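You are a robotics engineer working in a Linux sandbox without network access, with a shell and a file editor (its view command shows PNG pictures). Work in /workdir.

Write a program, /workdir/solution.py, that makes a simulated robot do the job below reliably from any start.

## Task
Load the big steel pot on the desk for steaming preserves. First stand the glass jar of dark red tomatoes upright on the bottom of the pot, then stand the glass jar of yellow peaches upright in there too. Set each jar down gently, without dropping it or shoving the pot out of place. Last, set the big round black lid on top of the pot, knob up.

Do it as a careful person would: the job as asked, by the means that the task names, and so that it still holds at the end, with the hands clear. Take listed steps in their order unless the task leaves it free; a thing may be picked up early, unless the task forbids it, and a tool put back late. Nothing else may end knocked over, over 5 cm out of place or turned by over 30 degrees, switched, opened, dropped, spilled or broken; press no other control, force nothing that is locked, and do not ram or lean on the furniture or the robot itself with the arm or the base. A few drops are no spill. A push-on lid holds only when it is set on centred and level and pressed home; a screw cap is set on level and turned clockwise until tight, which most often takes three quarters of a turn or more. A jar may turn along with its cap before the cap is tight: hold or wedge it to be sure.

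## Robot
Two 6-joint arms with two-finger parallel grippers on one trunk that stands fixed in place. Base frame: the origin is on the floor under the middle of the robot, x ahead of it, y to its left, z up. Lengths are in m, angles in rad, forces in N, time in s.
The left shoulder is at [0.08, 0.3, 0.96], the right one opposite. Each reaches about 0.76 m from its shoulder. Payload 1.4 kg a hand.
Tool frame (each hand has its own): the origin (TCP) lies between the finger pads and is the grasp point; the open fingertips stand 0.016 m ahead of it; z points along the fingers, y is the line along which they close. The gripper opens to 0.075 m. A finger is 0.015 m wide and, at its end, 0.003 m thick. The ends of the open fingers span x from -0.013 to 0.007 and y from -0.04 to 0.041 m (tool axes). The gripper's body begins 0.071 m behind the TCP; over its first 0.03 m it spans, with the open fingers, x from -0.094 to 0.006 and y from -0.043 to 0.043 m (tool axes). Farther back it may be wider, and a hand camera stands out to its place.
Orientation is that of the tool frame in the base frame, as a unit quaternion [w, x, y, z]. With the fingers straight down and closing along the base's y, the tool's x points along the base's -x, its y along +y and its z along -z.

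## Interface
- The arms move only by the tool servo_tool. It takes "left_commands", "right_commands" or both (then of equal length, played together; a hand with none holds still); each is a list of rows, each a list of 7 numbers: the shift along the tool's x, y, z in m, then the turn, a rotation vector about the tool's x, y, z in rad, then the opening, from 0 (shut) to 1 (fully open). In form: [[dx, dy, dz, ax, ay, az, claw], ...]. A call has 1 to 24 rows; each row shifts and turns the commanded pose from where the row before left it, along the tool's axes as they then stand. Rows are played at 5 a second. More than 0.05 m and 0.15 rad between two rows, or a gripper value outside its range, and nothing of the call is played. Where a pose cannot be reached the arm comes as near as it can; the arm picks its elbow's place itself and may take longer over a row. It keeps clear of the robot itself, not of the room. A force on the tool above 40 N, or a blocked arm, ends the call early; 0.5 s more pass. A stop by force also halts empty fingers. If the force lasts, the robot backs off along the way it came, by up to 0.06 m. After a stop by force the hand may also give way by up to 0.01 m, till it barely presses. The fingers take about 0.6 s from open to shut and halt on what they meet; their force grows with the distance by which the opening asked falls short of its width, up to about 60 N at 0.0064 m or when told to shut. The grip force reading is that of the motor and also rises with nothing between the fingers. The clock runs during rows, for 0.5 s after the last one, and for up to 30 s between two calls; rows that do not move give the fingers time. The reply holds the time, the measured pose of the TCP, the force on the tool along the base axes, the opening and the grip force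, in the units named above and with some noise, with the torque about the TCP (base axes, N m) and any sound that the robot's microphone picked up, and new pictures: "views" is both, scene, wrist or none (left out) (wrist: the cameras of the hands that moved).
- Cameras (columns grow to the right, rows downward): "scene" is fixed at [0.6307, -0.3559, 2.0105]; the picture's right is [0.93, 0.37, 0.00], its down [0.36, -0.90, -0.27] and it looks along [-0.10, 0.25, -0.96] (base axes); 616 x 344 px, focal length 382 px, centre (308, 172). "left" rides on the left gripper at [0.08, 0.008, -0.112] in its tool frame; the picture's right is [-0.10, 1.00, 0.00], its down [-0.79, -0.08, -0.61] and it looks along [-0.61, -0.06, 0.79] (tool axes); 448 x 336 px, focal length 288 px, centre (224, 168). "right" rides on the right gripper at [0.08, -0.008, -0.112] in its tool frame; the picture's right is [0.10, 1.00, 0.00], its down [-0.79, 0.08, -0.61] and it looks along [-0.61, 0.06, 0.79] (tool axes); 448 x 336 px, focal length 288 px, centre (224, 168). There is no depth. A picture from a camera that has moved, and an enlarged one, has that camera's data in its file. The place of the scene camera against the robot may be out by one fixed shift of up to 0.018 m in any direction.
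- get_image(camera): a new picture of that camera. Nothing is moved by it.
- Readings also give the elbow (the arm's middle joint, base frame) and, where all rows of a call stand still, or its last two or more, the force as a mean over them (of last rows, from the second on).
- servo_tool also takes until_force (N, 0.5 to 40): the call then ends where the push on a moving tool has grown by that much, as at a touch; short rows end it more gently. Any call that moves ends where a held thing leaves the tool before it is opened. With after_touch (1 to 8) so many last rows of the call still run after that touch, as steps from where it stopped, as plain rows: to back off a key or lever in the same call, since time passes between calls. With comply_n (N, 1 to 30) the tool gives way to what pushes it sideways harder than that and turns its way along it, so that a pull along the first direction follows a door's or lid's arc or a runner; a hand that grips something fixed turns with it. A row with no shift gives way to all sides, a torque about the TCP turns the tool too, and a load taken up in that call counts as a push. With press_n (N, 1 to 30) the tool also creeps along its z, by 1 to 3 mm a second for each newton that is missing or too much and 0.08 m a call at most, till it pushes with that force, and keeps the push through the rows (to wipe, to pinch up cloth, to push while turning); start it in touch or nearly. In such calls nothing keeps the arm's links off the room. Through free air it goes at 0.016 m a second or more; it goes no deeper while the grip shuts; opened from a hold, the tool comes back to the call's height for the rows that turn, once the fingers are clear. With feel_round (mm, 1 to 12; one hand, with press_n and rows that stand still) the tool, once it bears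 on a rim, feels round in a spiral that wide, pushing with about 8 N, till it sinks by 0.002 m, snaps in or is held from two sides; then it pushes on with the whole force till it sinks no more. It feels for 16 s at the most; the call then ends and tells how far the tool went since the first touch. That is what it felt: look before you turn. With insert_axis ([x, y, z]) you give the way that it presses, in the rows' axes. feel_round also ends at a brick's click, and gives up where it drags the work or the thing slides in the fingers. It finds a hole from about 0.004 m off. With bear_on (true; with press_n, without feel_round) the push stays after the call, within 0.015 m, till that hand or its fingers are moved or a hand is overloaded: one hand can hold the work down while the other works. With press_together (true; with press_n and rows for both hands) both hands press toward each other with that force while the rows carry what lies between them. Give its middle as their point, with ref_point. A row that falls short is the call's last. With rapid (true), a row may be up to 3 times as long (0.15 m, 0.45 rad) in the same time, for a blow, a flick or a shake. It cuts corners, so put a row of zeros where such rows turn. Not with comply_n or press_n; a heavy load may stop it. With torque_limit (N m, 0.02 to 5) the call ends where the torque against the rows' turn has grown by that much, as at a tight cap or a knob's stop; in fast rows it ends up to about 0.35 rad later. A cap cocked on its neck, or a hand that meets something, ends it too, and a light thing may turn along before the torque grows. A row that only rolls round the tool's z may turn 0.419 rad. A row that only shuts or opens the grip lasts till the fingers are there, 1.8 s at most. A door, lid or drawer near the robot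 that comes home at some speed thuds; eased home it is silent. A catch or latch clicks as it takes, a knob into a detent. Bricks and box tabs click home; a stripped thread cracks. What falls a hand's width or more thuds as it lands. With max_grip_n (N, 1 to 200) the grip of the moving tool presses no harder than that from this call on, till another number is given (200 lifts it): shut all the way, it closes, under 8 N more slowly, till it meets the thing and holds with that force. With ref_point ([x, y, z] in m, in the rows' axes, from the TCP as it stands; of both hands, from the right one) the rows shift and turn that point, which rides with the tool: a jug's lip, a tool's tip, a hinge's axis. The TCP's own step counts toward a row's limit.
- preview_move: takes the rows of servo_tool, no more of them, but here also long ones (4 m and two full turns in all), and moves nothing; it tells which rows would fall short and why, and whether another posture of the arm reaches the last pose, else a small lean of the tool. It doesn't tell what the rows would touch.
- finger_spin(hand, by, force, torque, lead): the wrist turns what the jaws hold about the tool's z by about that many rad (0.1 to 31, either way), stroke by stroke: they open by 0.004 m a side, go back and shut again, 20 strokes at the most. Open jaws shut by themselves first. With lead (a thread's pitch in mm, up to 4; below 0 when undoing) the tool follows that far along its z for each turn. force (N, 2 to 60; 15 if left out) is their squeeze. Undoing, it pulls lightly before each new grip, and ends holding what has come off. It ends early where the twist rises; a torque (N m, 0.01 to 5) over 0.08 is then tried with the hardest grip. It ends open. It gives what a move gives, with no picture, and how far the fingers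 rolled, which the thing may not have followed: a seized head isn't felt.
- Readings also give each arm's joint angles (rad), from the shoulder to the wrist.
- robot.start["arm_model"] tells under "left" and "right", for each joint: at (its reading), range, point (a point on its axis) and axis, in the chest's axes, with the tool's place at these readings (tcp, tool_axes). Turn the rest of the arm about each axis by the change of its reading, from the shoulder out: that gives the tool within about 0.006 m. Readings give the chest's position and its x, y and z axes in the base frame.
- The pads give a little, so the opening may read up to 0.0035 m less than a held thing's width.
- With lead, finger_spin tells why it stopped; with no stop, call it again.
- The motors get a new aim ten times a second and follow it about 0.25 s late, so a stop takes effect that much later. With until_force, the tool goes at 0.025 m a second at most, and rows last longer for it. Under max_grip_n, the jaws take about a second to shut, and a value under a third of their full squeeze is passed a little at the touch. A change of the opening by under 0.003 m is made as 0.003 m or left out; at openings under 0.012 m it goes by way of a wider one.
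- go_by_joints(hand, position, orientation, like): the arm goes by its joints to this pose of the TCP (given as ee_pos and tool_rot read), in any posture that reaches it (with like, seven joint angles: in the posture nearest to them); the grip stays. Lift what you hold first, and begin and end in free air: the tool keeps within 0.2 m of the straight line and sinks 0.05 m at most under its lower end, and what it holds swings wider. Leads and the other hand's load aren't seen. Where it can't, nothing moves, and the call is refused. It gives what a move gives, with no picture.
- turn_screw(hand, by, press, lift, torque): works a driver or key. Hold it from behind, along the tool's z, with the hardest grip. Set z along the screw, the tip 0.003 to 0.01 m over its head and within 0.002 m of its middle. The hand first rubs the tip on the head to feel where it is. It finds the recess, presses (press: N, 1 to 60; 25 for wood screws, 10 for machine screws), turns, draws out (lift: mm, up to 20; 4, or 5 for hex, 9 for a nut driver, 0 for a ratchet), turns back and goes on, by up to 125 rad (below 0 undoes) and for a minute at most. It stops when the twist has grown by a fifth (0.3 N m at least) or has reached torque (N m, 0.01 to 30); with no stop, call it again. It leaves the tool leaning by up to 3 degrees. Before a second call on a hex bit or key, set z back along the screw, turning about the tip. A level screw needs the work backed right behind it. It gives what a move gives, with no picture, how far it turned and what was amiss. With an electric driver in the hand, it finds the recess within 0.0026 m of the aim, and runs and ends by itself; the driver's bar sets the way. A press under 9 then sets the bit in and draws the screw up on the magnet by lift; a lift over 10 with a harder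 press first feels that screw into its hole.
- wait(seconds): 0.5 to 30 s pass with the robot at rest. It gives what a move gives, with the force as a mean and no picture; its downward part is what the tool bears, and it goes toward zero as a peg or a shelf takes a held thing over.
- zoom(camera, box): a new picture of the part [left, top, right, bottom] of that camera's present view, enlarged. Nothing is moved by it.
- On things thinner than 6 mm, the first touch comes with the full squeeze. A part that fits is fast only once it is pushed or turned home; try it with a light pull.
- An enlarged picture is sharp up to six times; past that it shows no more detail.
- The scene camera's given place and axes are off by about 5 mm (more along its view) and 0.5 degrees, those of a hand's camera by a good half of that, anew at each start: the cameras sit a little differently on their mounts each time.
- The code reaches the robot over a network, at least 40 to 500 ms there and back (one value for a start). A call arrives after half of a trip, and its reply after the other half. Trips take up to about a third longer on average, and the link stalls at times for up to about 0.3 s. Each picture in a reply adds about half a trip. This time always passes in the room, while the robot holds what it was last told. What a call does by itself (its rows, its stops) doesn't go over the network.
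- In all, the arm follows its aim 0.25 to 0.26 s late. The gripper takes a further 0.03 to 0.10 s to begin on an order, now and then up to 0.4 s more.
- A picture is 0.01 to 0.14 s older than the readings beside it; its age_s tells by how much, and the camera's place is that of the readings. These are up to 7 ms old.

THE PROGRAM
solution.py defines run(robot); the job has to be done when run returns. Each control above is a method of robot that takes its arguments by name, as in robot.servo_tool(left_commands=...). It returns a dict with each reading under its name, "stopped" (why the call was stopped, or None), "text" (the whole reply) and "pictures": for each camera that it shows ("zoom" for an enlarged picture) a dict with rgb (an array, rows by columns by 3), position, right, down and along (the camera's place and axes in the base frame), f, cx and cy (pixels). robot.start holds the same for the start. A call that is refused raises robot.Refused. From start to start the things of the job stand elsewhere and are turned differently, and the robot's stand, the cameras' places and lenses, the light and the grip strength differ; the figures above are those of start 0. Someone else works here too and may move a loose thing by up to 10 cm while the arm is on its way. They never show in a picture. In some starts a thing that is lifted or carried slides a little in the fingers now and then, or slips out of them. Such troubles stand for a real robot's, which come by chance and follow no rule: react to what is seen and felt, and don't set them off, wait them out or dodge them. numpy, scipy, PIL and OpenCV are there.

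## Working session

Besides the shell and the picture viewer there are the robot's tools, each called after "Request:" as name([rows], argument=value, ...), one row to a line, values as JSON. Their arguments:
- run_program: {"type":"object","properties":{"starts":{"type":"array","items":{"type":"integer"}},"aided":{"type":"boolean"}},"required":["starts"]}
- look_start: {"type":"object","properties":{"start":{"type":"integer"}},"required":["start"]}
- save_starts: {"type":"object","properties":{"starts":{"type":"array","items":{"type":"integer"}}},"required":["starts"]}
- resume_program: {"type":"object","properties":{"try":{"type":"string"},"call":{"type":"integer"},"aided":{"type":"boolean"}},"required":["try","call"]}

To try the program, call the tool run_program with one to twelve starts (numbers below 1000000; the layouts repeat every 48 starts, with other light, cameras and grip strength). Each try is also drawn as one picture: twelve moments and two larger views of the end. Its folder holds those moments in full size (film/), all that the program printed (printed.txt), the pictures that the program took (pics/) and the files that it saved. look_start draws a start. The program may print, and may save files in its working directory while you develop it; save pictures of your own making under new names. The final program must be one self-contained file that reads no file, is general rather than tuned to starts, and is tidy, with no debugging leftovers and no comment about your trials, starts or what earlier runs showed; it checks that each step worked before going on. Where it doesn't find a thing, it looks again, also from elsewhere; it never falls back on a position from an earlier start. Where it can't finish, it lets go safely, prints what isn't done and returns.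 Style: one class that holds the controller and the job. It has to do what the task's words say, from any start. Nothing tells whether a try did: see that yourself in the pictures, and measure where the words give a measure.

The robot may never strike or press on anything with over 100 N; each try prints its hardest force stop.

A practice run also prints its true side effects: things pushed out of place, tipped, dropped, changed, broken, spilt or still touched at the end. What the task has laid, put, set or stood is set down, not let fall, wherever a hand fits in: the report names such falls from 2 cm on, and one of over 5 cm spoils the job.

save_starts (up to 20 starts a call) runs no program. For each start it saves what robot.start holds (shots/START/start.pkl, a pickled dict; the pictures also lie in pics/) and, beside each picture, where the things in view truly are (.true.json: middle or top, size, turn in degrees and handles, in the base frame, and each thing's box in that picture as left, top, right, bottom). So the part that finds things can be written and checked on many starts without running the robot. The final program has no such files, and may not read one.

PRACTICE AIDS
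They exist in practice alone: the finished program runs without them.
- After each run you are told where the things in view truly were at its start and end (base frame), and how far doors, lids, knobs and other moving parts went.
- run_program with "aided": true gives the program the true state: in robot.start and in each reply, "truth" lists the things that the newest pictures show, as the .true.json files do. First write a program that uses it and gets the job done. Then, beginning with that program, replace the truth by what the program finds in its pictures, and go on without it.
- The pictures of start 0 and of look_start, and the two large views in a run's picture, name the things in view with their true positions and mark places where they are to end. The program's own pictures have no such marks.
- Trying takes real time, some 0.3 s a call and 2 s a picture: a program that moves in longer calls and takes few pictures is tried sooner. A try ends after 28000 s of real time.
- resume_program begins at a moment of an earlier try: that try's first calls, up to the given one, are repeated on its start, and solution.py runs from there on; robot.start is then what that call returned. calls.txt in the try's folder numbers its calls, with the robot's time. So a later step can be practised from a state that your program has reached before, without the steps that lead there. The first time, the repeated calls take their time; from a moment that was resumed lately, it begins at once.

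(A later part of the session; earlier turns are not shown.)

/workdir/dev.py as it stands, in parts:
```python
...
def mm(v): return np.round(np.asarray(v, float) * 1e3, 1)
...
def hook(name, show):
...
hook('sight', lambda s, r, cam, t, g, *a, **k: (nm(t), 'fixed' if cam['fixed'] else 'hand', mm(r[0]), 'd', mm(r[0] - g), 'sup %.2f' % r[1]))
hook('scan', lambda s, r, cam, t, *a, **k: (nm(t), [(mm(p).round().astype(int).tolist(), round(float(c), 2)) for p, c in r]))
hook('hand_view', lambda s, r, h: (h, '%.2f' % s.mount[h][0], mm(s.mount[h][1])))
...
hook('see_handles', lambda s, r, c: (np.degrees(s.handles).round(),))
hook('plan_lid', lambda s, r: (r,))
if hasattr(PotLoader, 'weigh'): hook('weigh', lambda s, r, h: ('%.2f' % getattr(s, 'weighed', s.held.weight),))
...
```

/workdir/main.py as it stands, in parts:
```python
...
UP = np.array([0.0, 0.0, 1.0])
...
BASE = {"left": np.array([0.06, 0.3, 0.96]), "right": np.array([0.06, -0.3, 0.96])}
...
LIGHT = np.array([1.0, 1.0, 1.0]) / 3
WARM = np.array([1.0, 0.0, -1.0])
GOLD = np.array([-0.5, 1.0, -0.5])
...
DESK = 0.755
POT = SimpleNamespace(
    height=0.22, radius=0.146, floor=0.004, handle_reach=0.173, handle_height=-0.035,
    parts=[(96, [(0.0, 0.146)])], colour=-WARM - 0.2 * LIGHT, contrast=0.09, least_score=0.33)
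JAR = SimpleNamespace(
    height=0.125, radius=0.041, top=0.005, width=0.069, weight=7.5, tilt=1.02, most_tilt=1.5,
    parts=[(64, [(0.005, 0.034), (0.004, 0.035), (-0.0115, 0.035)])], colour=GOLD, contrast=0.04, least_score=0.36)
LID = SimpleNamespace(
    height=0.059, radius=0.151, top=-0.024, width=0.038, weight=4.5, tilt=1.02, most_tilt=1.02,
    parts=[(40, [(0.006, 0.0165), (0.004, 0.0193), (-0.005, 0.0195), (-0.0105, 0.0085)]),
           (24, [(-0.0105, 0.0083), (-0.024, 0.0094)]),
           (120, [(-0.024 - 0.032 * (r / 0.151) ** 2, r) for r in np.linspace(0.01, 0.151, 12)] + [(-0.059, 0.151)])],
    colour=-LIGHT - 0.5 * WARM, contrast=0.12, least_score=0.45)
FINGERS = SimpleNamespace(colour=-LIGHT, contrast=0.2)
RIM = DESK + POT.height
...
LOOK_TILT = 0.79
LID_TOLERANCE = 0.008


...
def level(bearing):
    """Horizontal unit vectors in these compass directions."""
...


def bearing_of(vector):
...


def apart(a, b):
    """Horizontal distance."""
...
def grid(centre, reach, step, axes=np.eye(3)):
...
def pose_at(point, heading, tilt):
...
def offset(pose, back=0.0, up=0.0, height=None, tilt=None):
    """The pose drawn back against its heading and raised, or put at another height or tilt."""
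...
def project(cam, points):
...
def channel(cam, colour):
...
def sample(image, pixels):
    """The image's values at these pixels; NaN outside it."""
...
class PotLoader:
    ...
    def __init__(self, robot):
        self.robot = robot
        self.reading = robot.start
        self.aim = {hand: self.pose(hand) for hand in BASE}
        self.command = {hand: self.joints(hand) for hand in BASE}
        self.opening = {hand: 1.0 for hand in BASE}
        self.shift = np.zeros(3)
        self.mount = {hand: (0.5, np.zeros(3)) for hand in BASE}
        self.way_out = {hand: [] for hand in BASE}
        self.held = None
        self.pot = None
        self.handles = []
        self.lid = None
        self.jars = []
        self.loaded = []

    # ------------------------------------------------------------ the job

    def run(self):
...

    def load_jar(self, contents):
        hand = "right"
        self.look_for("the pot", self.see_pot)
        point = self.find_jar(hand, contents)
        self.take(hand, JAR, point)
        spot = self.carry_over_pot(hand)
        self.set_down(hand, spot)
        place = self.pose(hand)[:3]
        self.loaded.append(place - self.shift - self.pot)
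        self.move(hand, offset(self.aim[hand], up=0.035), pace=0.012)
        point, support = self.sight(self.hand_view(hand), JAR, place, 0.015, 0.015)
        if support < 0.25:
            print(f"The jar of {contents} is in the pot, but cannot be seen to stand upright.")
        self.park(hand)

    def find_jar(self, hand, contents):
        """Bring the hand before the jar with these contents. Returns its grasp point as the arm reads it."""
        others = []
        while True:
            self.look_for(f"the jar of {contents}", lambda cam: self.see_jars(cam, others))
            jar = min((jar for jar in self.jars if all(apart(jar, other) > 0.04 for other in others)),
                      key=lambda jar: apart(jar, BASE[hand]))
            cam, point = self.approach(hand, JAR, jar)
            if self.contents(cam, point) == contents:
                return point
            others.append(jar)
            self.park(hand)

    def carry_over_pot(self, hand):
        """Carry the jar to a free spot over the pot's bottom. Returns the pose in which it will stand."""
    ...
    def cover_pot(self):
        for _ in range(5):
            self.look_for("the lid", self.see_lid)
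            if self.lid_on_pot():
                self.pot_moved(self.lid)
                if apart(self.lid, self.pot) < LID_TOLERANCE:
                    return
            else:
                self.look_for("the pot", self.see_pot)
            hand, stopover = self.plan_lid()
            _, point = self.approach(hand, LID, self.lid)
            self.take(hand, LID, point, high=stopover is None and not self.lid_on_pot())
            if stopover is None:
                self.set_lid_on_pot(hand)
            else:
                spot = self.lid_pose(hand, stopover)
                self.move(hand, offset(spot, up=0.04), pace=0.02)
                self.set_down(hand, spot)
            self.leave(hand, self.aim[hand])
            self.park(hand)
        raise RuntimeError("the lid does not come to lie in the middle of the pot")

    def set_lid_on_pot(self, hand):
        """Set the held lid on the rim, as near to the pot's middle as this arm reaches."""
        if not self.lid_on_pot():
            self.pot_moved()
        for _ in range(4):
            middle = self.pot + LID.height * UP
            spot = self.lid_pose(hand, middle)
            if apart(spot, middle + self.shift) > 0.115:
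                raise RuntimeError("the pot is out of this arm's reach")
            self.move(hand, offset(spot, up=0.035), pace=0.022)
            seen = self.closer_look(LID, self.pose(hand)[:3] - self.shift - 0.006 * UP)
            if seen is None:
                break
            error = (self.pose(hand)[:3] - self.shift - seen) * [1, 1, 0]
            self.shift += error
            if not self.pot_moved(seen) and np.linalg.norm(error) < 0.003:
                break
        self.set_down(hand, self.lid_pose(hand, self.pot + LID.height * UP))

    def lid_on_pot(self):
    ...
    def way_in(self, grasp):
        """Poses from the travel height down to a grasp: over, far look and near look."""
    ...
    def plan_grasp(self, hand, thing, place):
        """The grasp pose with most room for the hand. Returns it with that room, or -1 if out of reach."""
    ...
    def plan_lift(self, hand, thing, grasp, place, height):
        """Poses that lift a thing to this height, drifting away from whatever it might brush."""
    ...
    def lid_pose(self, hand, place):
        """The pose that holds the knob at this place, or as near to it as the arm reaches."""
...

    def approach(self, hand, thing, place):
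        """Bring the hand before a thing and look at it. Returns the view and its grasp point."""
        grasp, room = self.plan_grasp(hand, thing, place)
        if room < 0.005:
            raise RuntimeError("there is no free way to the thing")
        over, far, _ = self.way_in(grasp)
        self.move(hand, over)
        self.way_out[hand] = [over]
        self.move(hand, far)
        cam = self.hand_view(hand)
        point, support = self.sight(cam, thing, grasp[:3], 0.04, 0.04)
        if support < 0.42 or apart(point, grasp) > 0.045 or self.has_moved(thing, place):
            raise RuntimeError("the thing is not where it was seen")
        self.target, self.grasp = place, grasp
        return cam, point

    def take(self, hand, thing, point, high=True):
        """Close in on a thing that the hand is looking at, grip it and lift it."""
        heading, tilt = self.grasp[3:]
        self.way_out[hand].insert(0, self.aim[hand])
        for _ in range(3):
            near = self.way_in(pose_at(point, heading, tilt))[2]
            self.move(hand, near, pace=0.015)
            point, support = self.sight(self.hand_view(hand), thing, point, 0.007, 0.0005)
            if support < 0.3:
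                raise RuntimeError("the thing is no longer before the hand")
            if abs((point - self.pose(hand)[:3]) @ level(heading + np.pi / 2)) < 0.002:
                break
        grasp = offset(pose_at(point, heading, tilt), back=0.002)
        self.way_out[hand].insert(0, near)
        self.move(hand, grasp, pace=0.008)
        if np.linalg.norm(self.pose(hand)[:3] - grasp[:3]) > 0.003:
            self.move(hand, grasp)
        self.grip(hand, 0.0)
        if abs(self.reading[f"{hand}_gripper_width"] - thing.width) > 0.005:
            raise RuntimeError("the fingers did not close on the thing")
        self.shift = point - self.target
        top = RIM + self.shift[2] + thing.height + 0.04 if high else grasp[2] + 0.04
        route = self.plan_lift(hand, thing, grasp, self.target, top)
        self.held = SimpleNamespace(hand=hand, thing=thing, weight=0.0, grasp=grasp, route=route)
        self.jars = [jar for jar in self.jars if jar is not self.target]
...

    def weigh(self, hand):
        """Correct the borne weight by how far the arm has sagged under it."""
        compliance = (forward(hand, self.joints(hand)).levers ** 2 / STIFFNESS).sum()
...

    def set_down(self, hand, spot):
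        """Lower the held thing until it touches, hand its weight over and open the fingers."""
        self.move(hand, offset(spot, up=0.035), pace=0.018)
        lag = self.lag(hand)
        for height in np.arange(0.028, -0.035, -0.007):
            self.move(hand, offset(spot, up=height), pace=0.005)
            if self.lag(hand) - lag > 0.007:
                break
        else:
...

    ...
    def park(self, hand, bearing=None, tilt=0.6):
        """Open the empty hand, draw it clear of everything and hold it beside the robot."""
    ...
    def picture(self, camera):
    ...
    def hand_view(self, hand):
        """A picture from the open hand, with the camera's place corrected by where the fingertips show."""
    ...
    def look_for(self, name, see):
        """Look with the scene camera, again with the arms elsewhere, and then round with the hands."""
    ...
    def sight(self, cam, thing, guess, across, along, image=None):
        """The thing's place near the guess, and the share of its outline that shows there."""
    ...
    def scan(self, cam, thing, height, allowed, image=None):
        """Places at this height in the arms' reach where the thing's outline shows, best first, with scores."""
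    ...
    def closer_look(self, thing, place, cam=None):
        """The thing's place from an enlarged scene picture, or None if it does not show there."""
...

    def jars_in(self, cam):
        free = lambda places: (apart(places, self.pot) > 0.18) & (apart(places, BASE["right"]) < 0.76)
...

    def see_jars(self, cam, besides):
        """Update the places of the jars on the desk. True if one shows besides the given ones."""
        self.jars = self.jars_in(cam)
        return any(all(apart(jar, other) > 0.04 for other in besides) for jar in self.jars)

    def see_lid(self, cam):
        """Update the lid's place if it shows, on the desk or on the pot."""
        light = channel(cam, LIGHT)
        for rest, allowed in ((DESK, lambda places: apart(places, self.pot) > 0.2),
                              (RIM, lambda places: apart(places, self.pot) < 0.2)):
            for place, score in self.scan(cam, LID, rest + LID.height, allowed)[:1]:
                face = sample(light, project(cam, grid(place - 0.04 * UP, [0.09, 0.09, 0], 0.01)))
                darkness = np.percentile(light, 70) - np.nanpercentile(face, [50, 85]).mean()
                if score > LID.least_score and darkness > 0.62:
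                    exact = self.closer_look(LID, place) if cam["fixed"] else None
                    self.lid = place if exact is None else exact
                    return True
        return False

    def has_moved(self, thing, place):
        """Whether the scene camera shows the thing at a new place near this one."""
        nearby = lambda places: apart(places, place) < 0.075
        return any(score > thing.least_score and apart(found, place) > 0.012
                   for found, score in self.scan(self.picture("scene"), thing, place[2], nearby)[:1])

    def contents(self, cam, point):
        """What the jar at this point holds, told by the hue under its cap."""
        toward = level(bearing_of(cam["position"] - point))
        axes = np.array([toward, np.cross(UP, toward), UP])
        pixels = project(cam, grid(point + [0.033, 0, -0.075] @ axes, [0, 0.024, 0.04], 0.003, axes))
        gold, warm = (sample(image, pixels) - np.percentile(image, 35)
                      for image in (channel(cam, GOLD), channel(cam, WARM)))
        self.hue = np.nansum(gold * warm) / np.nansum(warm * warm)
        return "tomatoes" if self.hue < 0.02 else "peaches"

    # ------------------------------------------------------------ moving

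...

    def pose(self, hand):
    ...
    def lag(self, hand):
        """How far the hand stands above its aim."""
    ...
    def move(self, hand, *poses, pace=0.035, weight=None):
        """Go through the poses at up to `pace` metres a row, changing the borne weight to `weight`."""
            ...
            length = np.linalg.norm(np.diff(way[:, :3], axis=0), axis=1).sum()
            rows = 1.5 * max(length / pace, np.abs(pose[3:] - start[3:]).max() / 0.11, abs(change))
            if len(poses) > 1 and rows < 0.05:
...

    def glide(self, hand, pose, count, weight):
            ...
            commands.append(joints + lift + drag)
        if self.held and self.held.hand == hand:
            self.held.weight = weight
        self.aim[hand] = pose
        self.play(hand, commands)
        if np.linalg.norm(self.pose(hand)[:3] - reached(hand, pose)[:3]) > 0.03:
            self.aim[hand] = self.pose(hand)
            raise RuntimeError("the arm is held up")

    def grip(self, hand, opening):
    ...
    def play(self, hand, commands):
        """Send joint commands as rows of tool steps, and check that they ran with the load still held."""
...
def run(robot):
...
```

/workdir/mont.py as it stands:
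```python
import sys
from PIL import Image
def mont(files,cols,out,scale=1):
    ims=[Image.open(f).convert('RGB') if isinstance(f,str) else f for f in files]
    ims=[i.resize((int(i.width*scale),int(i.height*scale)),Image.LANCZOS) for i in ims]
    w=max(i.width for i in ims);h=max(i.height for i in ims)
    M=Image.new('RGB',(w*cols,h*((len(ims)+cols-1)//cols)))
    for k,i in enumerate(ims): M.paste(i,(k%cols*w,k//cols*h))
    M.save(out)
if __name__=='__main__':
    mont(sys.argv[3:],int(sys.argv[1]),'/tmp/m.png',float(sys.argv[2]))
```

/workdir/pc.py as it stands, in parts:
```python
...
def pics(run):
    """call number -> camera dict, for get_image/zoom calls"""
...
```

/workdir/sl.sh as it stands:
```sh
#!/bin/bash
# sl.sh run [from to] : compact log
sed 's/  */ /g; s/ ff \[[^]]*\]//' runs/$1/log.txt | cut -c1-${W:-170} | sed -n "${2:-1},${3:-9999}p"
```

```bash
cd /workdir && python3 - <<'E'
import re
s=open('main.py').read()
def rep(a,b,n=1):
    global s
    assert s.count(a)==n,(s.count(a),a)
    s=s.replace(a,b)
def between(a,b,new):
    global s
    i=s.index(a); j=s.index(b,i); s=s[:i]+new+s[j:]
rep('contrast=0.12, least_score=0.45)','contrast=0.12, least_score=0.35)')
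rep('''        self.loaded = []
''','''        self.loaded = []
        self.lifted = None
''')
between('    def load_jar(','    def find_jar(','''    def load_jar(self, contents):
        hand = "right"
        self.look_for("the pot", self.see_pot)
        if self.lifted == contents and self.see_new_jar_in_pot(self.picture("scene")):
            return
        self.take(hand, self.find_jar(hand, contents))
        self.lifted = contents
        self.set_down(hand, self.carry_over_pot(hand))
        self.move(hand, offset(self.aim[hand], up=0.035), pace=0.012)
        self.park(hand)
        self.look_for(f"the jar of {contents} upright in the pot", self.see_new_jar_in_pot)

''')
rep('"""Bring the hand before the jar with these contents. Returns its grasp point as the arm reads it."""','"""Bring the hand before the jar with these contents, and return what it sees there."""')
rep('''            cam, point = self.approach(hand, JAR, jar)
            if self.contents(cam, point) == contents:
                return point
''','''            target = self.approach(hand, JAR, jar)
            if self.contents(target) == contents:
                return target
''')
rep('''            _, point = self.approach(hand, LID, self.lid)
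            self.take(hand, LID, point, high=stopover is None and not self.lid_on_pot())
''','''            self.take(hand, self.approach(hand, LID, self.lid), high=stopover is None and not self.lid_on_pot())
''')
rep('''        self.set_down(hand, self.lid_pose(hand, self.pot + LID.height * UP))
''','''        self.set_down(hand, offset(self.lid_pose(hand, self.pot + LID.height * UP), back=LANDING_SLIDE))
''')
rep('LID_TOLERANCE = 0.008\n','LID_TOLERANCE = 0.009\nLANDING_SLIDE = 0.004\n')
between('    def approach(','    def weigh(','''    def approach(self, hand, thing, place):
        """Bring the hand before a thing and look at it. Returns the view and the grasp that it shows."""
        grasp, room = self.plan_grasp(hand, thing, place)
        if room < -0.01:
            raise RuntimeError("there is no free way to the thing")
        over, far, _ = self.way_in(grasp)
        self.move(hand, over)
        self.way_out[hand] = [over]
        self.move(hand, far)
        self.way_out[hand] = [far, over]
        cam = self.hand_view(hand)
        point, support = self.sight(cam, thing, grasp[:3], 0.04, 0.04)
        if support < 0.42 or apart(point, grasp) > 0.045 or self.has_moved(thing, place):
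            raise RuntimeError("the thing is not where it was seen")
        return SimpleNamespace(thing=thing, place=place, cam=cam, grasp=pose_at(point, *grasp[3:]))

    def take(self, hand, target, high=True):
        """Close in on the thing that the hand is looking at, grip it and lift it."""
        thing, grasp = target.thing, target.grasp
        for _ in range(3):
            near = self.way_in(grasp)[2]
            self.move(hand, near, pace=0.015)
            point, support = self.sight(self.hand_view(hand), thing, grasp[:3], 0.007, 0.0005)
            if support < 0.3:
                raise RuntimeError("the thing is no longer before the hand")
            grasp = pose_at(point, *grasp[3:])
            if abs((point - self.pose(hand)[:3]) @ level(grasp[3] + np.pi / 2)) < 0.002:
                break
        self.shift = point - target.place
        self.way_out[hand].insert(0, near)
        grasp = offset(grasp, back=0.002)
        self.move(hand, grasp, pace=0.008)
        if np.linalg.norm(self.pose(hand)[:3] - grasp[:3]) > 0.003:
            self.move(hand, grasp)
        self.grip(hand, 0.0)
        if abs(self.reading[f"{hand}_gripper_width"] - thing.width) > 0.005:
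            raise RuntimeError("the fingers did not close on the thing")
        top = RIM + self.shift[2] + thing.height + 0.04 if high else grasp[2] + 0.04
        route = self.plan_lift(hand, thing, grasp, target.place, top)
        self.held = SimpleNamespace(hand=hand, thing=thing, weight=0.0, grasp=grasp, route=route)
        self.jars = [jar for jar in self.jars if jar is not target.place]
        self.move(hand, offset(grasp, up=0.004), weight=thing.weight)
        self.move(hand, *route[:2], pace=0.012)
        self.weigh(hand)
        self.way_out[hand] = []
        self.move(hand, route[2], pace=0.022)

''')
rep('''        lag = self.lag(hand)
        for height''','''        lag = max(self.lag(hand), 0)
        for height''')
rep('if self.lag(hand) - lag > 0.007:','if self.lag(hand) - lag > 0.008:')
between('    def jars_in(','    def has_moved(','''    def see_jars(self, cam, besides):
        """Update the places of the jars on the desk. True if one shows besides the given ones."""
        free = lambda places: (apart(places, self.pot) > 0.18) & (apart(places, BASE["right"]) < 0.78)
        self.jars = [place for place, score in self.scan(cam, JAR, DESK + JAR.height, free) if score > JAR.least_score]
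        return any(all(apart(jar, other) > 0.04 for other in besides) for jar in self.jars)

    def see_new_jar_in_pot(self, cam):
        """Note the place of one more jar if its cap shows level and at full height in the pot."""
        def free(places):
            inside = apart(places, self.pot) < POT.radius - JAR.radius + 0.005
            return np.all([inside] + [apart(places, self.pot + other) > 0.06 for other in self.loaded], 0)

        for place, score in self.scan(cam, JAR, DESK + POT.floor + JAR.height, free)[:1]:
            if score > JAR.least_score:
                self.loaded.append(place - self.pot)
                return True
        return False

    def see_lid(self, cam):
        """Update the lid's place if it shows on the desk or, once it may have been moved, on the pot."""
        beside = lambda places: (apart(places, self.pot) > 0.2) & (np.abs(places[:, 0] - 0.6) < 0.2)
        found = [place for place, score in self.scan(cam, LID, DESK + LID.height, beside) if score > LID.least_score]
        if not found and self.lid is not None:
            # Against the dark pot its outline is faint, but its face is much smoother than the pot's inside.
            roughness = np.hypot(*np.gradient(cv2.GaussianBlur(channel(cam, LIGHT), (0, 0), 1.0)))
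            face = grid(-0.045 * UP, [0.135, 0.135, 0], 0.005)
            face = face[apart(face, UP) < 0.135]
            above = lambda places: apart(places, self.pot) < 0.15
            found = [place for place, score in self.scan(cam, LID, RIM + LID.height, above) if score > 0.2
                     and np.percentile(np.nan_to_num(sample(roughness, project(cam, place + face))), 90) < 0.07]
        if found:
            exact = self.closer_look(LID, found[0]) if cam["fixed"] else None
            self.lid = found[0] if exact is None else exact
        return bool(found)

''')
between('    def contents(','    # ------------------------------------------------------------ moving','''    def contents(self, jar):
        """What the jar before the hand holds, told by the hue under its cap."""
        toward = level(bearing_of(jar.cam["position"] - jar.grasp[:3]))
        axes = np.array([toward, np.cross(UP, toward), UP])
        body = grid(jar.grasp[:3] + [0.033, 0, -0.075] @ axes, [0, 0.024, 0.04], 0.003, axes)
        gold, warm = (np.nan_to_num(sample(image, project(jar.cam, body)) - np.percentile(image, 35))
                      for image in (channel(jar.cam, GOLD), channel(jar.cam, WARM)))
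        if not warm.any():
            raise RuntimeError("the jar's contents do not show")
        self.hue = gold @ warm / (warm @ warm)
        return "tomatoes" if self.hue < 0.02 else "peaches"

''')
rep('np.abs(pose[3:] - start[3:]).max() / 0.11','np.linalg.norm(pose[3:] - start[3:]) / 0.11')
rep('''        if self.held and self.held.hand == hand:
            self.held.weight = weight
        self.aim[hand] = pose
        self.play(hand, commands)
''','''        self.play(hand, commands)
        self.aim[hand] = pose
        if self.held and self.held.hand == hand:
            self.held.weight = weight
''')
open('main.py','w').write(s)
d=open('dev.py').read()
d=d.replace("hook('plan_lid'","hook('see_lid', lambda s, r, c: (r, None if s.lid is None else mm(s.lid - s.pot)))\nhook('plan_lid'")
d=d.replace("[(mm(p).round().astype(int).tolist(), round(float(c), 2)) for p, c in r]","' '.join('%s %.2f' % (mm(p).round().astype(int), c) for p, c in r)")
open('dev.py','w').write(d)
E
cat main.py dev.py > solution.py; python3 -m pyflakes main.py 2>&1 | head; grep -h contents runs/01[2-4]*/log.txt | awk '{print $4,$5}' | sort | tr '\n' ' '
```

```text
python3.13: No module named pyflakes
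peaches 0.121 peaches 0.121 peaches 0.123 peaches 0.123 peaches 0.127 peaches 0.131 peaches 0.139 peaches 0.141 peaches 0.143 peaches 0.145 peaches 0.149 peaches 0.150 peaches 0.169 peaches nan peaches nan peaches nan peaches nan peaches nan peaches nan peaches nan peaches nan peaches nan peaches nan tomatoes -0.033 tomatoes -0.060 tomatoes -0.072 tomatoes -0.079 tomatoes -0.083 tomatoes -0.088 tomatoes -0.088 tomatoes -0.095 tomatoes -0.104 tomatoes -0.110 tomatoes -0.112 tomatoes -0.136 tomatoes -0.144 tomatoes -0.144 
```

Request:
run_program(starts=[2,5,24,8,11,14,15,16,17,22,23,25], aided=true)

```text
start 2: the program ran to its end; ended at 391 s after 194 calls; force stops 0; side effects: none; picture: runs/015_start2/film.png
truly, at the start (base frame, m): preserving jar middle [0.506, -0.408, 0.82], turned 146.0 degrees; stock pot top [0.608, -0.138, 0.759], turned -102.0 degrees; preserving jar middle [0.62, -0.427, 0.82], turned -89.0 degrees; stock pot lid middle [0.596, 0.276, 0.787], turned -89.0 degrees; steel stock pot middle [0.608, -0.138, 0.865], turned -102.0 degrees
truly, at the end (base frame, m): stock pot lid middle [0.613, -0.139, 1.007], turned -132.0 degrees; steel stock pot middle [0.608, -0.138, 0.865], turned -102.0 degrees
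Trouble: the thing is not where it was seen.
Trouble: the thing is not where it was seen.
Trouble: the thing is not where it was seen.
Trouble: the thing is not where it was seen.
Done.

start 5: the program ran to its end; ended at 284 s after 161 calls; force stops 0; side effects: none; picture: runs/015_start5/film.png
truly, at the start (base frame, m): preserving jar middle [0.568, -0.535, 0.82], turned 109.0 degrees; stock pot top [0.633, -0.17, 0.759], turned 2.0 degrees; preserving jar middle [0.68, -0.41, 0.82], turned 0.0 degrees; stock pot lid middle [0.594, 0.258, 0.787], turned -8.0 degrees; steel stock pot middle [0.633, -0.17, 0.865], turned 2.0 degrees
truly, at the end (base frame, m): stock pot lid middle [0.638, -0.17, 1.007], turned -55.0 degrees; steel stock pot middle [0.633, -0.17, 0.865], turned 2.0 degrees
truly, parts that move: filament printer door turns from 0 (shut) to 100 (open) degrees: 0 at the start, 0 to 0 on the way, 0 at the end
Done.

start 24: the program ran to its end; ended at 269 s after 161 calls; force stops 0; side effects: none; picture: runs/015_start24/film.png
truly, at the start (base frame, m): preserving jar middle [0.419, -0.486, 0.82], turned 115.0 degrees; preserving jar middle [0.566, -0.595, 0.82], turned -26.0 degrees; stock pot lid middle [0.544, 0.234, 0.787], turned -81.0 degrees; steel stock pot middle [0.52, -0.166, 0.865], turned 177.0 degrees; filament spool middle [0.745, 0.474, 0.996], turned 0.0 degrees; paper towel roll middle [0.81, 0.375, 0.895], turned 0.0 degrees
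truly, at the end (base frame, m): stock pot lid middle [0.521, -0.165, 1.007], turned -122.0 degrees; steel stock pot middle [0.52, -0.166, 0.865], turned 177.0 degrees; filament printer door middle [0.495, 0.717, 1.099], turned to 0.0 degrees (shut 0.0, open 100.0); filament printer start button middle [0.494, 0.702, 0.867], slid to -0.0 (shut 0.0, open 0.005); filament spool middle [0.745, 0.474, 0.996], turned 0.0 degrees
truly, parts that move: filament printer door turns from 0 (shut) to 100 (open) degrees: 0 at the start, 0 to 0 on the way, 0 at the end; filament printer start button slides from 0 (shut) to 5 (open) mm: -0 at the start, -0 to -0 on the way, -0 at the end
Done.

start 8: the program ran to its end; ended at 248 s after 125 calls; force stops 0; side effects: none; picture: runs/015_start8/film.png
truly, at the start (base frame, m): preserving jar middle [0.483, -0.374, 0.82], turned 9.0 degrees; stock pot top [0.52, -0.089, 0.759], turned 81.0 degrees; preserving jar middle [0.61, -0.471, 0.82], turned -34.0 degrees; stock pot lid middle [0.53, 0.276, 0.787], turned -90.0 degrees; steel stock pot middle [0.52, -0.089, 0.865], turned 81.0 degrees
truly, at the end (base frame, m): stock pot lid middle [0.519, -0.092, 1.007], turned -128.0 degrees; steel stock pot middle [0.52, -0.089, 0.865], turned 81.0 degrees
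Trouble: the thing is not where it was seen.
Done.

start 11: the program ran to its end; ended at 227 s after 118 calls; force stops 0; side effects: none; picture: runs/015_start11/film.png
truly, at the start (base frame, m): preserving jar middle [0.426, -0.396, 0.82], turned -4.0 degrees; stock pot top [0.504, -0.125, 0.759], turned 102.0 degrees; preserving jar middle [0.536, -0.5, 0.82], turned 24.0 degrees; stock pot lid middle [0.507, 0.278, 0.787], turned -89.0 degrees; steel stock pot middle [0.504, -0.125, 0.865], turned 102.0 degrees; paper towel roll middle [0.81, 0.475, 0.895], turned 0.0 degrees
truly, at the end (base frame, m): stock pot lid middle [0.503, -0.126, 1.007], turned -129.0 degrees; steel stock pot middle [0.504, -0.125, 0.865], turned 102.0 degrees; filament printer door middle [0.495, 0.817, 1.099], turned to 0.0 degrees (shut 0.0, open 100.0); filament spool middle [0.745, 0.574, 0.996], turned 0.0 degrees
truly, parts that move: filament printer door turns from 0 (shut) to 100 (open) degrees: 0 at the start, 0 to 0 on the way, 0 at the end
Done.

start 14: the program ran to its end; ended at 320 s after 164 calls; force stops 0; side effects: none; picture: runs/015_start14/film.png
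truly, at the start (base frame, m): preserving jar middle [0.477, -0.397, 0.82], turned 99.0 degrees; stock pot top [0.562, -0.063, 0.759], turned -180.0 degrees; preserving jar middle [0.605, -0.352, 0.82], turned 31.0 degrees; stock pot lid middle [0.526, 0.304, 0.787], turned 10.0 degrees; steel stock pot middle [0.562, -0.063, 0.865], turned -180.0 degrees
truly, at the end (base frame, m): stock pot lid middle [0.563, -0.067, 1.007], turned -23.0 degrees; steel stock pot middle [0.562, -0.063, 0.865], turned -180.0 degrees
truly, parts that move: filament printer door turns from 0 (shut) to 100 (open) degrees: 0 at the start, 0 to 0 on the way, 0 at the end
Trouble: the thing is not where it was seen.
Done.

start 15: the program ran to its end; ended at 237 s after 133 calls; force stops 0; side effects: none; picture: runs/015_start15/film.png
truly, at the start (base frame, m): preserving jar middle [0.444, -0.453, 0.82], turned -2.0 degrees; stock pot top [0.622, -0.199, 0.759], turned -7.0 degrees; preserving jar middle [0.578, -0.509, 0.82], turned -8.0 degrees; stock pot lid middle [0.529, 0.186, 0.787], turned -173.0 degrees; steel stock pot middle [0.622, -0.199, 0.865], turned -7.0 degrees
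truly, at the end (base frame, m): stock pot lid middle [0.624, -0.203, 1.007], turned 150.0 degrees; steel stock pot middle [0.622, -0.199, 0.865], turned -7.0 degrees
truly, parts that move: filament printer door turns from 0 (shut) to 100 (open) degrees: 0 at the start, 0 to 0 on the way, 0 at the end; filament printer start button slides from 0 (shut) to 5 (open) mm: -0 at the start, -0 to -0 on the way, -0 at the end; printer job dial turns from 0 (shut) to 150 (open) degrees: 0 at the start, 0 to 0 on the way, 0 at the end
Done.

start 16: the program ran to its end; ended at 211 s after 127 calls; force stops 0; side effects: none; picture: runs/015_start16/film.png
truly, at the start (base frame, m): preserving jar middle [0.439, -0.472, 0.82], turned -96.0 degrees; stock pot top [0.607, -0.25, 0.759], turned 96.0 degrees; preserving jar middle [0.61, -0.526, 0.82], turned -99.0 degrees; stock pot lid middle [0.548, 0.176, 0.787], turned -154.0 degrees; steel stock pot middle [0.607, -0.25, 0.865], turned 96.0 degrees
truly, at the end (base frame, m): stock pot lid middle [0.61, -0.253, 1.007], turned 167.0 degrees; steel stock pot middle [0.607, -0.25, 0.865], turned 96.0 degrees
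truly, parts that move: filament printer door turns from 0 (shut) to 100 (open) degrees: 0 at the start, 0 to 0 on the way, 0 at the end; filament printer start button slides from 0 (shut) to 5 (open) mm: -0 at the start, -0 to -0 on the way, -0 at the end
Done.

start 17: the program ran to its end; ended at 213 s after 132 calls; force stops 0; side effects: none; picture: runs/015_start17/film.png
truly, at the start (base frame, m): preserving jar middle [0.505, -0.472, 0.82], turned 148.0 degrees; stock pot top [0.519, -0.138, 0.759], turned -84.0 degrees; preserving jar middle [0.627, -0.376, 0.82], turned -166.0 degrees; stock pot lid middle [0.551, 0.25, 0.787], turned 94.0 degrees; steel stock pot middle [0.519, -0.138, 0.865], turned -84.0 degrees
truly, at the end (base frame, m): stock pot lid middle [0.524, -0.143, 1.007], turned 57.0 degrees; steel stock pot middle [0.519, -0.138, 0.865], turned -84.0 degrees
Trouble: the thing is not where it was seen.
Done.

start 22: the program ran to its end; ended at 336 s after 183 calls; force stops 0; side effects: none; picture: runs/015_start22/film.png
truly, at the start (base frame, m): preserving jar middle [0.486, -0.385, 0.82], turned 108.0 degrees; stock pot top [0.619, -0.111, 0.759], turned -97.0 degrees; preserving jar middle [0.653, -0.419, 0.82], turned -133.0 degrees; stock pot lid middle [0.654, 0.284, 0.787], turned -89.0 degrees; steel stock pot middle [0.619, -0.111, 0.865], turned -97.0 degrees
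truly, at the end (base frame, m): preserving jar middle [0.682, -0.164, 0.824], turned -137.0 degrees; stock pot lid middle [0.588, -0.09, 1.007], turned -125.0 degrees; steel stock pot middle [0.619, -0.111, 0.865], turned -97.0 degrees
Trouble: the thing is not where it was seen.
Trouble: the thing is not where it was seen.
Trouble: the thing is not where it was seen.
Trouble: the thing is not where it was seen.
Trouble: the thing is not where it was seen.
Trouble: the thing is not where it was seen.
Not done: the lid is not on the pot.

start 23: the program ran to its end; ended at 429 s after 171 calls; force stops 0; side effects: none; picture: runs/015_start23/film.png
truly, at the start (base frame, m): preserving jar middle [0.543, -0.445, 0.82], turned 151.0 degrees; stock pot top [0.576, -0.193, 0.759], turned -98.0 degrees; preserving jar middle [0.662, -0.494, 0.82], turned 105.0 degrees; stock pot lid middle [0.628, 0.186, 0.787], turned -86.0 degrees; steel stock pot middle [0.576, -0.193, 0.865], turned -98.0 degrees
truly, at the end (base frame, m): preserving jar middle [0.585, -0.131, 0.824], turned -130.0 degrees; stock pot top [0.576, -0.193, 0.759], turned -98.0 degrees; preserving jar middle [0.635, -0.26, 0.824], turned 81.0 degrees; stock pot lid middle [0.582, 0.117, 0.787], turned -90.0 degrees; steel stock pot middle [0.576, -0.193, 0.865], turned -98.0 degrees
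truly, parts that move: filament printer door turns from 0 (shut) to 100 (open) degrees: 0 at the start, 0 to 0 on the way, 0 at the end; filament printer start button slides from 0 (shut) to 5 (open) mm: -0 at the start, -0 to -0 on the way, -0 at the end
Trouble: the thing is not where it was seen.
Trouble: the thing is not where it was seen.
Trouble: the thing is not where it was seen.
Trouble: the thing is not where it was seen.
Trouble: the thing is not where it was seen.
Trouble: the thing is not where it was seen.
Not done: the lid is not on the pot.

start 25: the program ran to its end; ended at 214 s after 124 calls; force stops 0; side effects: none; picture: runs/015_start25/film.png
truly, at the start (base frame, m): preserving jar middle [0.48, -0.413, 0.82], turned -76.0 degrees; stock pot top [0.589, -0.091, 0.759], turned -106.0 degrees; preserving jar middle [0.62, -0.374, 0.82], turned 107.0 degrees; stock pot lid middle [0.613, 0.311, 0.787], turned -82.0 degrees; steel stock pot middle [0.589, -0.091, 0.865], turned -106.0 degrees
truly, at the end (base frame, m): stock pot lid middle [0.586, -0.091, 1.007], turned -119.0 degrees; steel stock pot middle [0.589, -0.091, 0.865], turned -106.0 degrees
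Trouble: the thing is not where it was seen.
Done.
```

```bash
cd /workdir && for r in 2 22 23; do echo == $r; W=125 ./sl.sh 015_start$r | grep -v -E "glide|scan POT" | grep -B7 -m2 "Trouble"; done; python3 - <<'E'
from pc import *
import subprocess
fs=[]
for r in ('015_start2','015_start22','015_start23'):
    L=open(f'runs/{r}/log.txt').read().split('\n'); P=pics(r)
    i=[k for k,l in enumerate(L) if 'Trouble' in l][1]
    n=int([l for l in L[:i] if 'hand_view' in l][-1].split()[0][1:]); fs+= [P[n],P[n+1]]
subprocess.run(['python3','mont.py','2','1']+fs)
E
```

```text
== 2
[114 t237] plan_grasp left LID turn 0 room 62.0
[114 t237] plan_grasp right LID turn 0 room 51.6
[114 t237] plan_lid ('right', None)
[114 t237] plan_grasp right LID turn 0 room 51.6
[118 t248] hand_view right 0.94 [ 1.9 -0.9 1.6]
[118 t248] sight LID hand [ 550.4 -82.8 1035.4] d [ 4.3 13.3 -11.2] sup 0.70
[119 t248] scan LID [ 600 -150 1034] 0.36 [ 545 -105 1034] 0.28 [ 590 -65 1034] 0.13
PRINT Trouble: the thing is not where it was seen.
--
[124 t257] plan_grasp left LID turn 0 room 62.0
[124 t257] plan_grasp right LID turn 0 room 51.6
[124 t257] plan_lid ('right', None)
[124 t257] plan_grasp right LID turn 0 room 51.6
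[128 t268] hand_view right 0.96 [ 1.8 -0.7 1.3]
[128 t268] sight LID hand [ 550.7 -84.1 1035.6] d [ 4.5 12. -10.9] sup 0.69
[129 t268] scan LID [ 600 -150 1034] 0.35 [ 540 -105 1034] 0.29 [ 590 -70 1034] 0.14
PRINT Trouble: the thing is not where it was seen.
== 22
[120 t216] plan_grasp left LID turn 0 room -1000.0
[120 t216] plan_grasp right LID turn -20 room 39.5
[120 t216] plan_lid ('right', None)
[120 t216] plan_grasp right LID turn -20 room 39.5
[124 t226] hand_view right 0.96 [ 0.8 -1.2 0.3]
[124 t226] sight LID hand [ 591.4 -86.2 1045.9] d [-1.8 -0.7 15.4] sup 0.62
[125 t226] scan LID [ 615 -105 1034] 0.39 [ 570 -45 1034] 0.17 [ 660 -55 1034] 0.16
PRINT Trouble: the thing is not where it was seen.
--
[131 t236] plan_grasp left LID turn 0 room -1000.0
[131 t236] plan_grasp right LID turn -20 room 39.5
[131 t236] plan_lid ('right', None)
[131 t236] plan_grasp right LID turn -20 room 39.5
[135 t246] hand_view right 0.97 [ 0.8 -1.6 0.3]
[135 t246] sight LID hand [ 589.9 -84. 1046.4] d [-3.3 1.5 15.8] sup 0.64
[136 t246] scan LID [ 620 -105 1034] 0.40 [ 655 -55 1034] 0.16 [ 595 -35 1034] 0.16
PRINT Trouble: the thing is not where it was seen.
== 23
[114 t240] plan_grasp left LID turn 0 room 155.6
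[114 t240] plan_grasp right LID turn 0 room 90.6
[114 t240] plan_lid ('right', None)
[114 t240] plan_grasp right LID turn 0 room 90.6
 TRUE 117 lid (0.582, 0.117, 0.787) 0
[118 t256] hand_view right 0.96 [-2. -0.6 -0.1]
[118 t256] sight LID hand [580.6 146.8 842.4] d [ 32.1 -24.5 40.3] sup 0.27
PRINT Trouble: the thing is not where it was seen.
--
[123 t272] see_lid True [ 9.1 309.7 -161. ]
[124 t272] plan_grasp left LID turn 0 room 100.8
[124 t272] plan_grasp right LID turn -3 room 42.5
[124 t272] plan_lid ('right', None)
[124 t272] plan_grasp right LID turn -3 room 42.5
[128 t287] hand_view right 0.96 [-2. -0.6 -0.1]
[128 t287] sight LID hand [583.1 135.1 842. ] d [-2.8 16.9 39.9] sup 0.37
PRINT Trouble: the thing is not where it was seen.Traceback (most recent call last):
  File "<stdin>", line 7, in <module>
KeyError: 129
```

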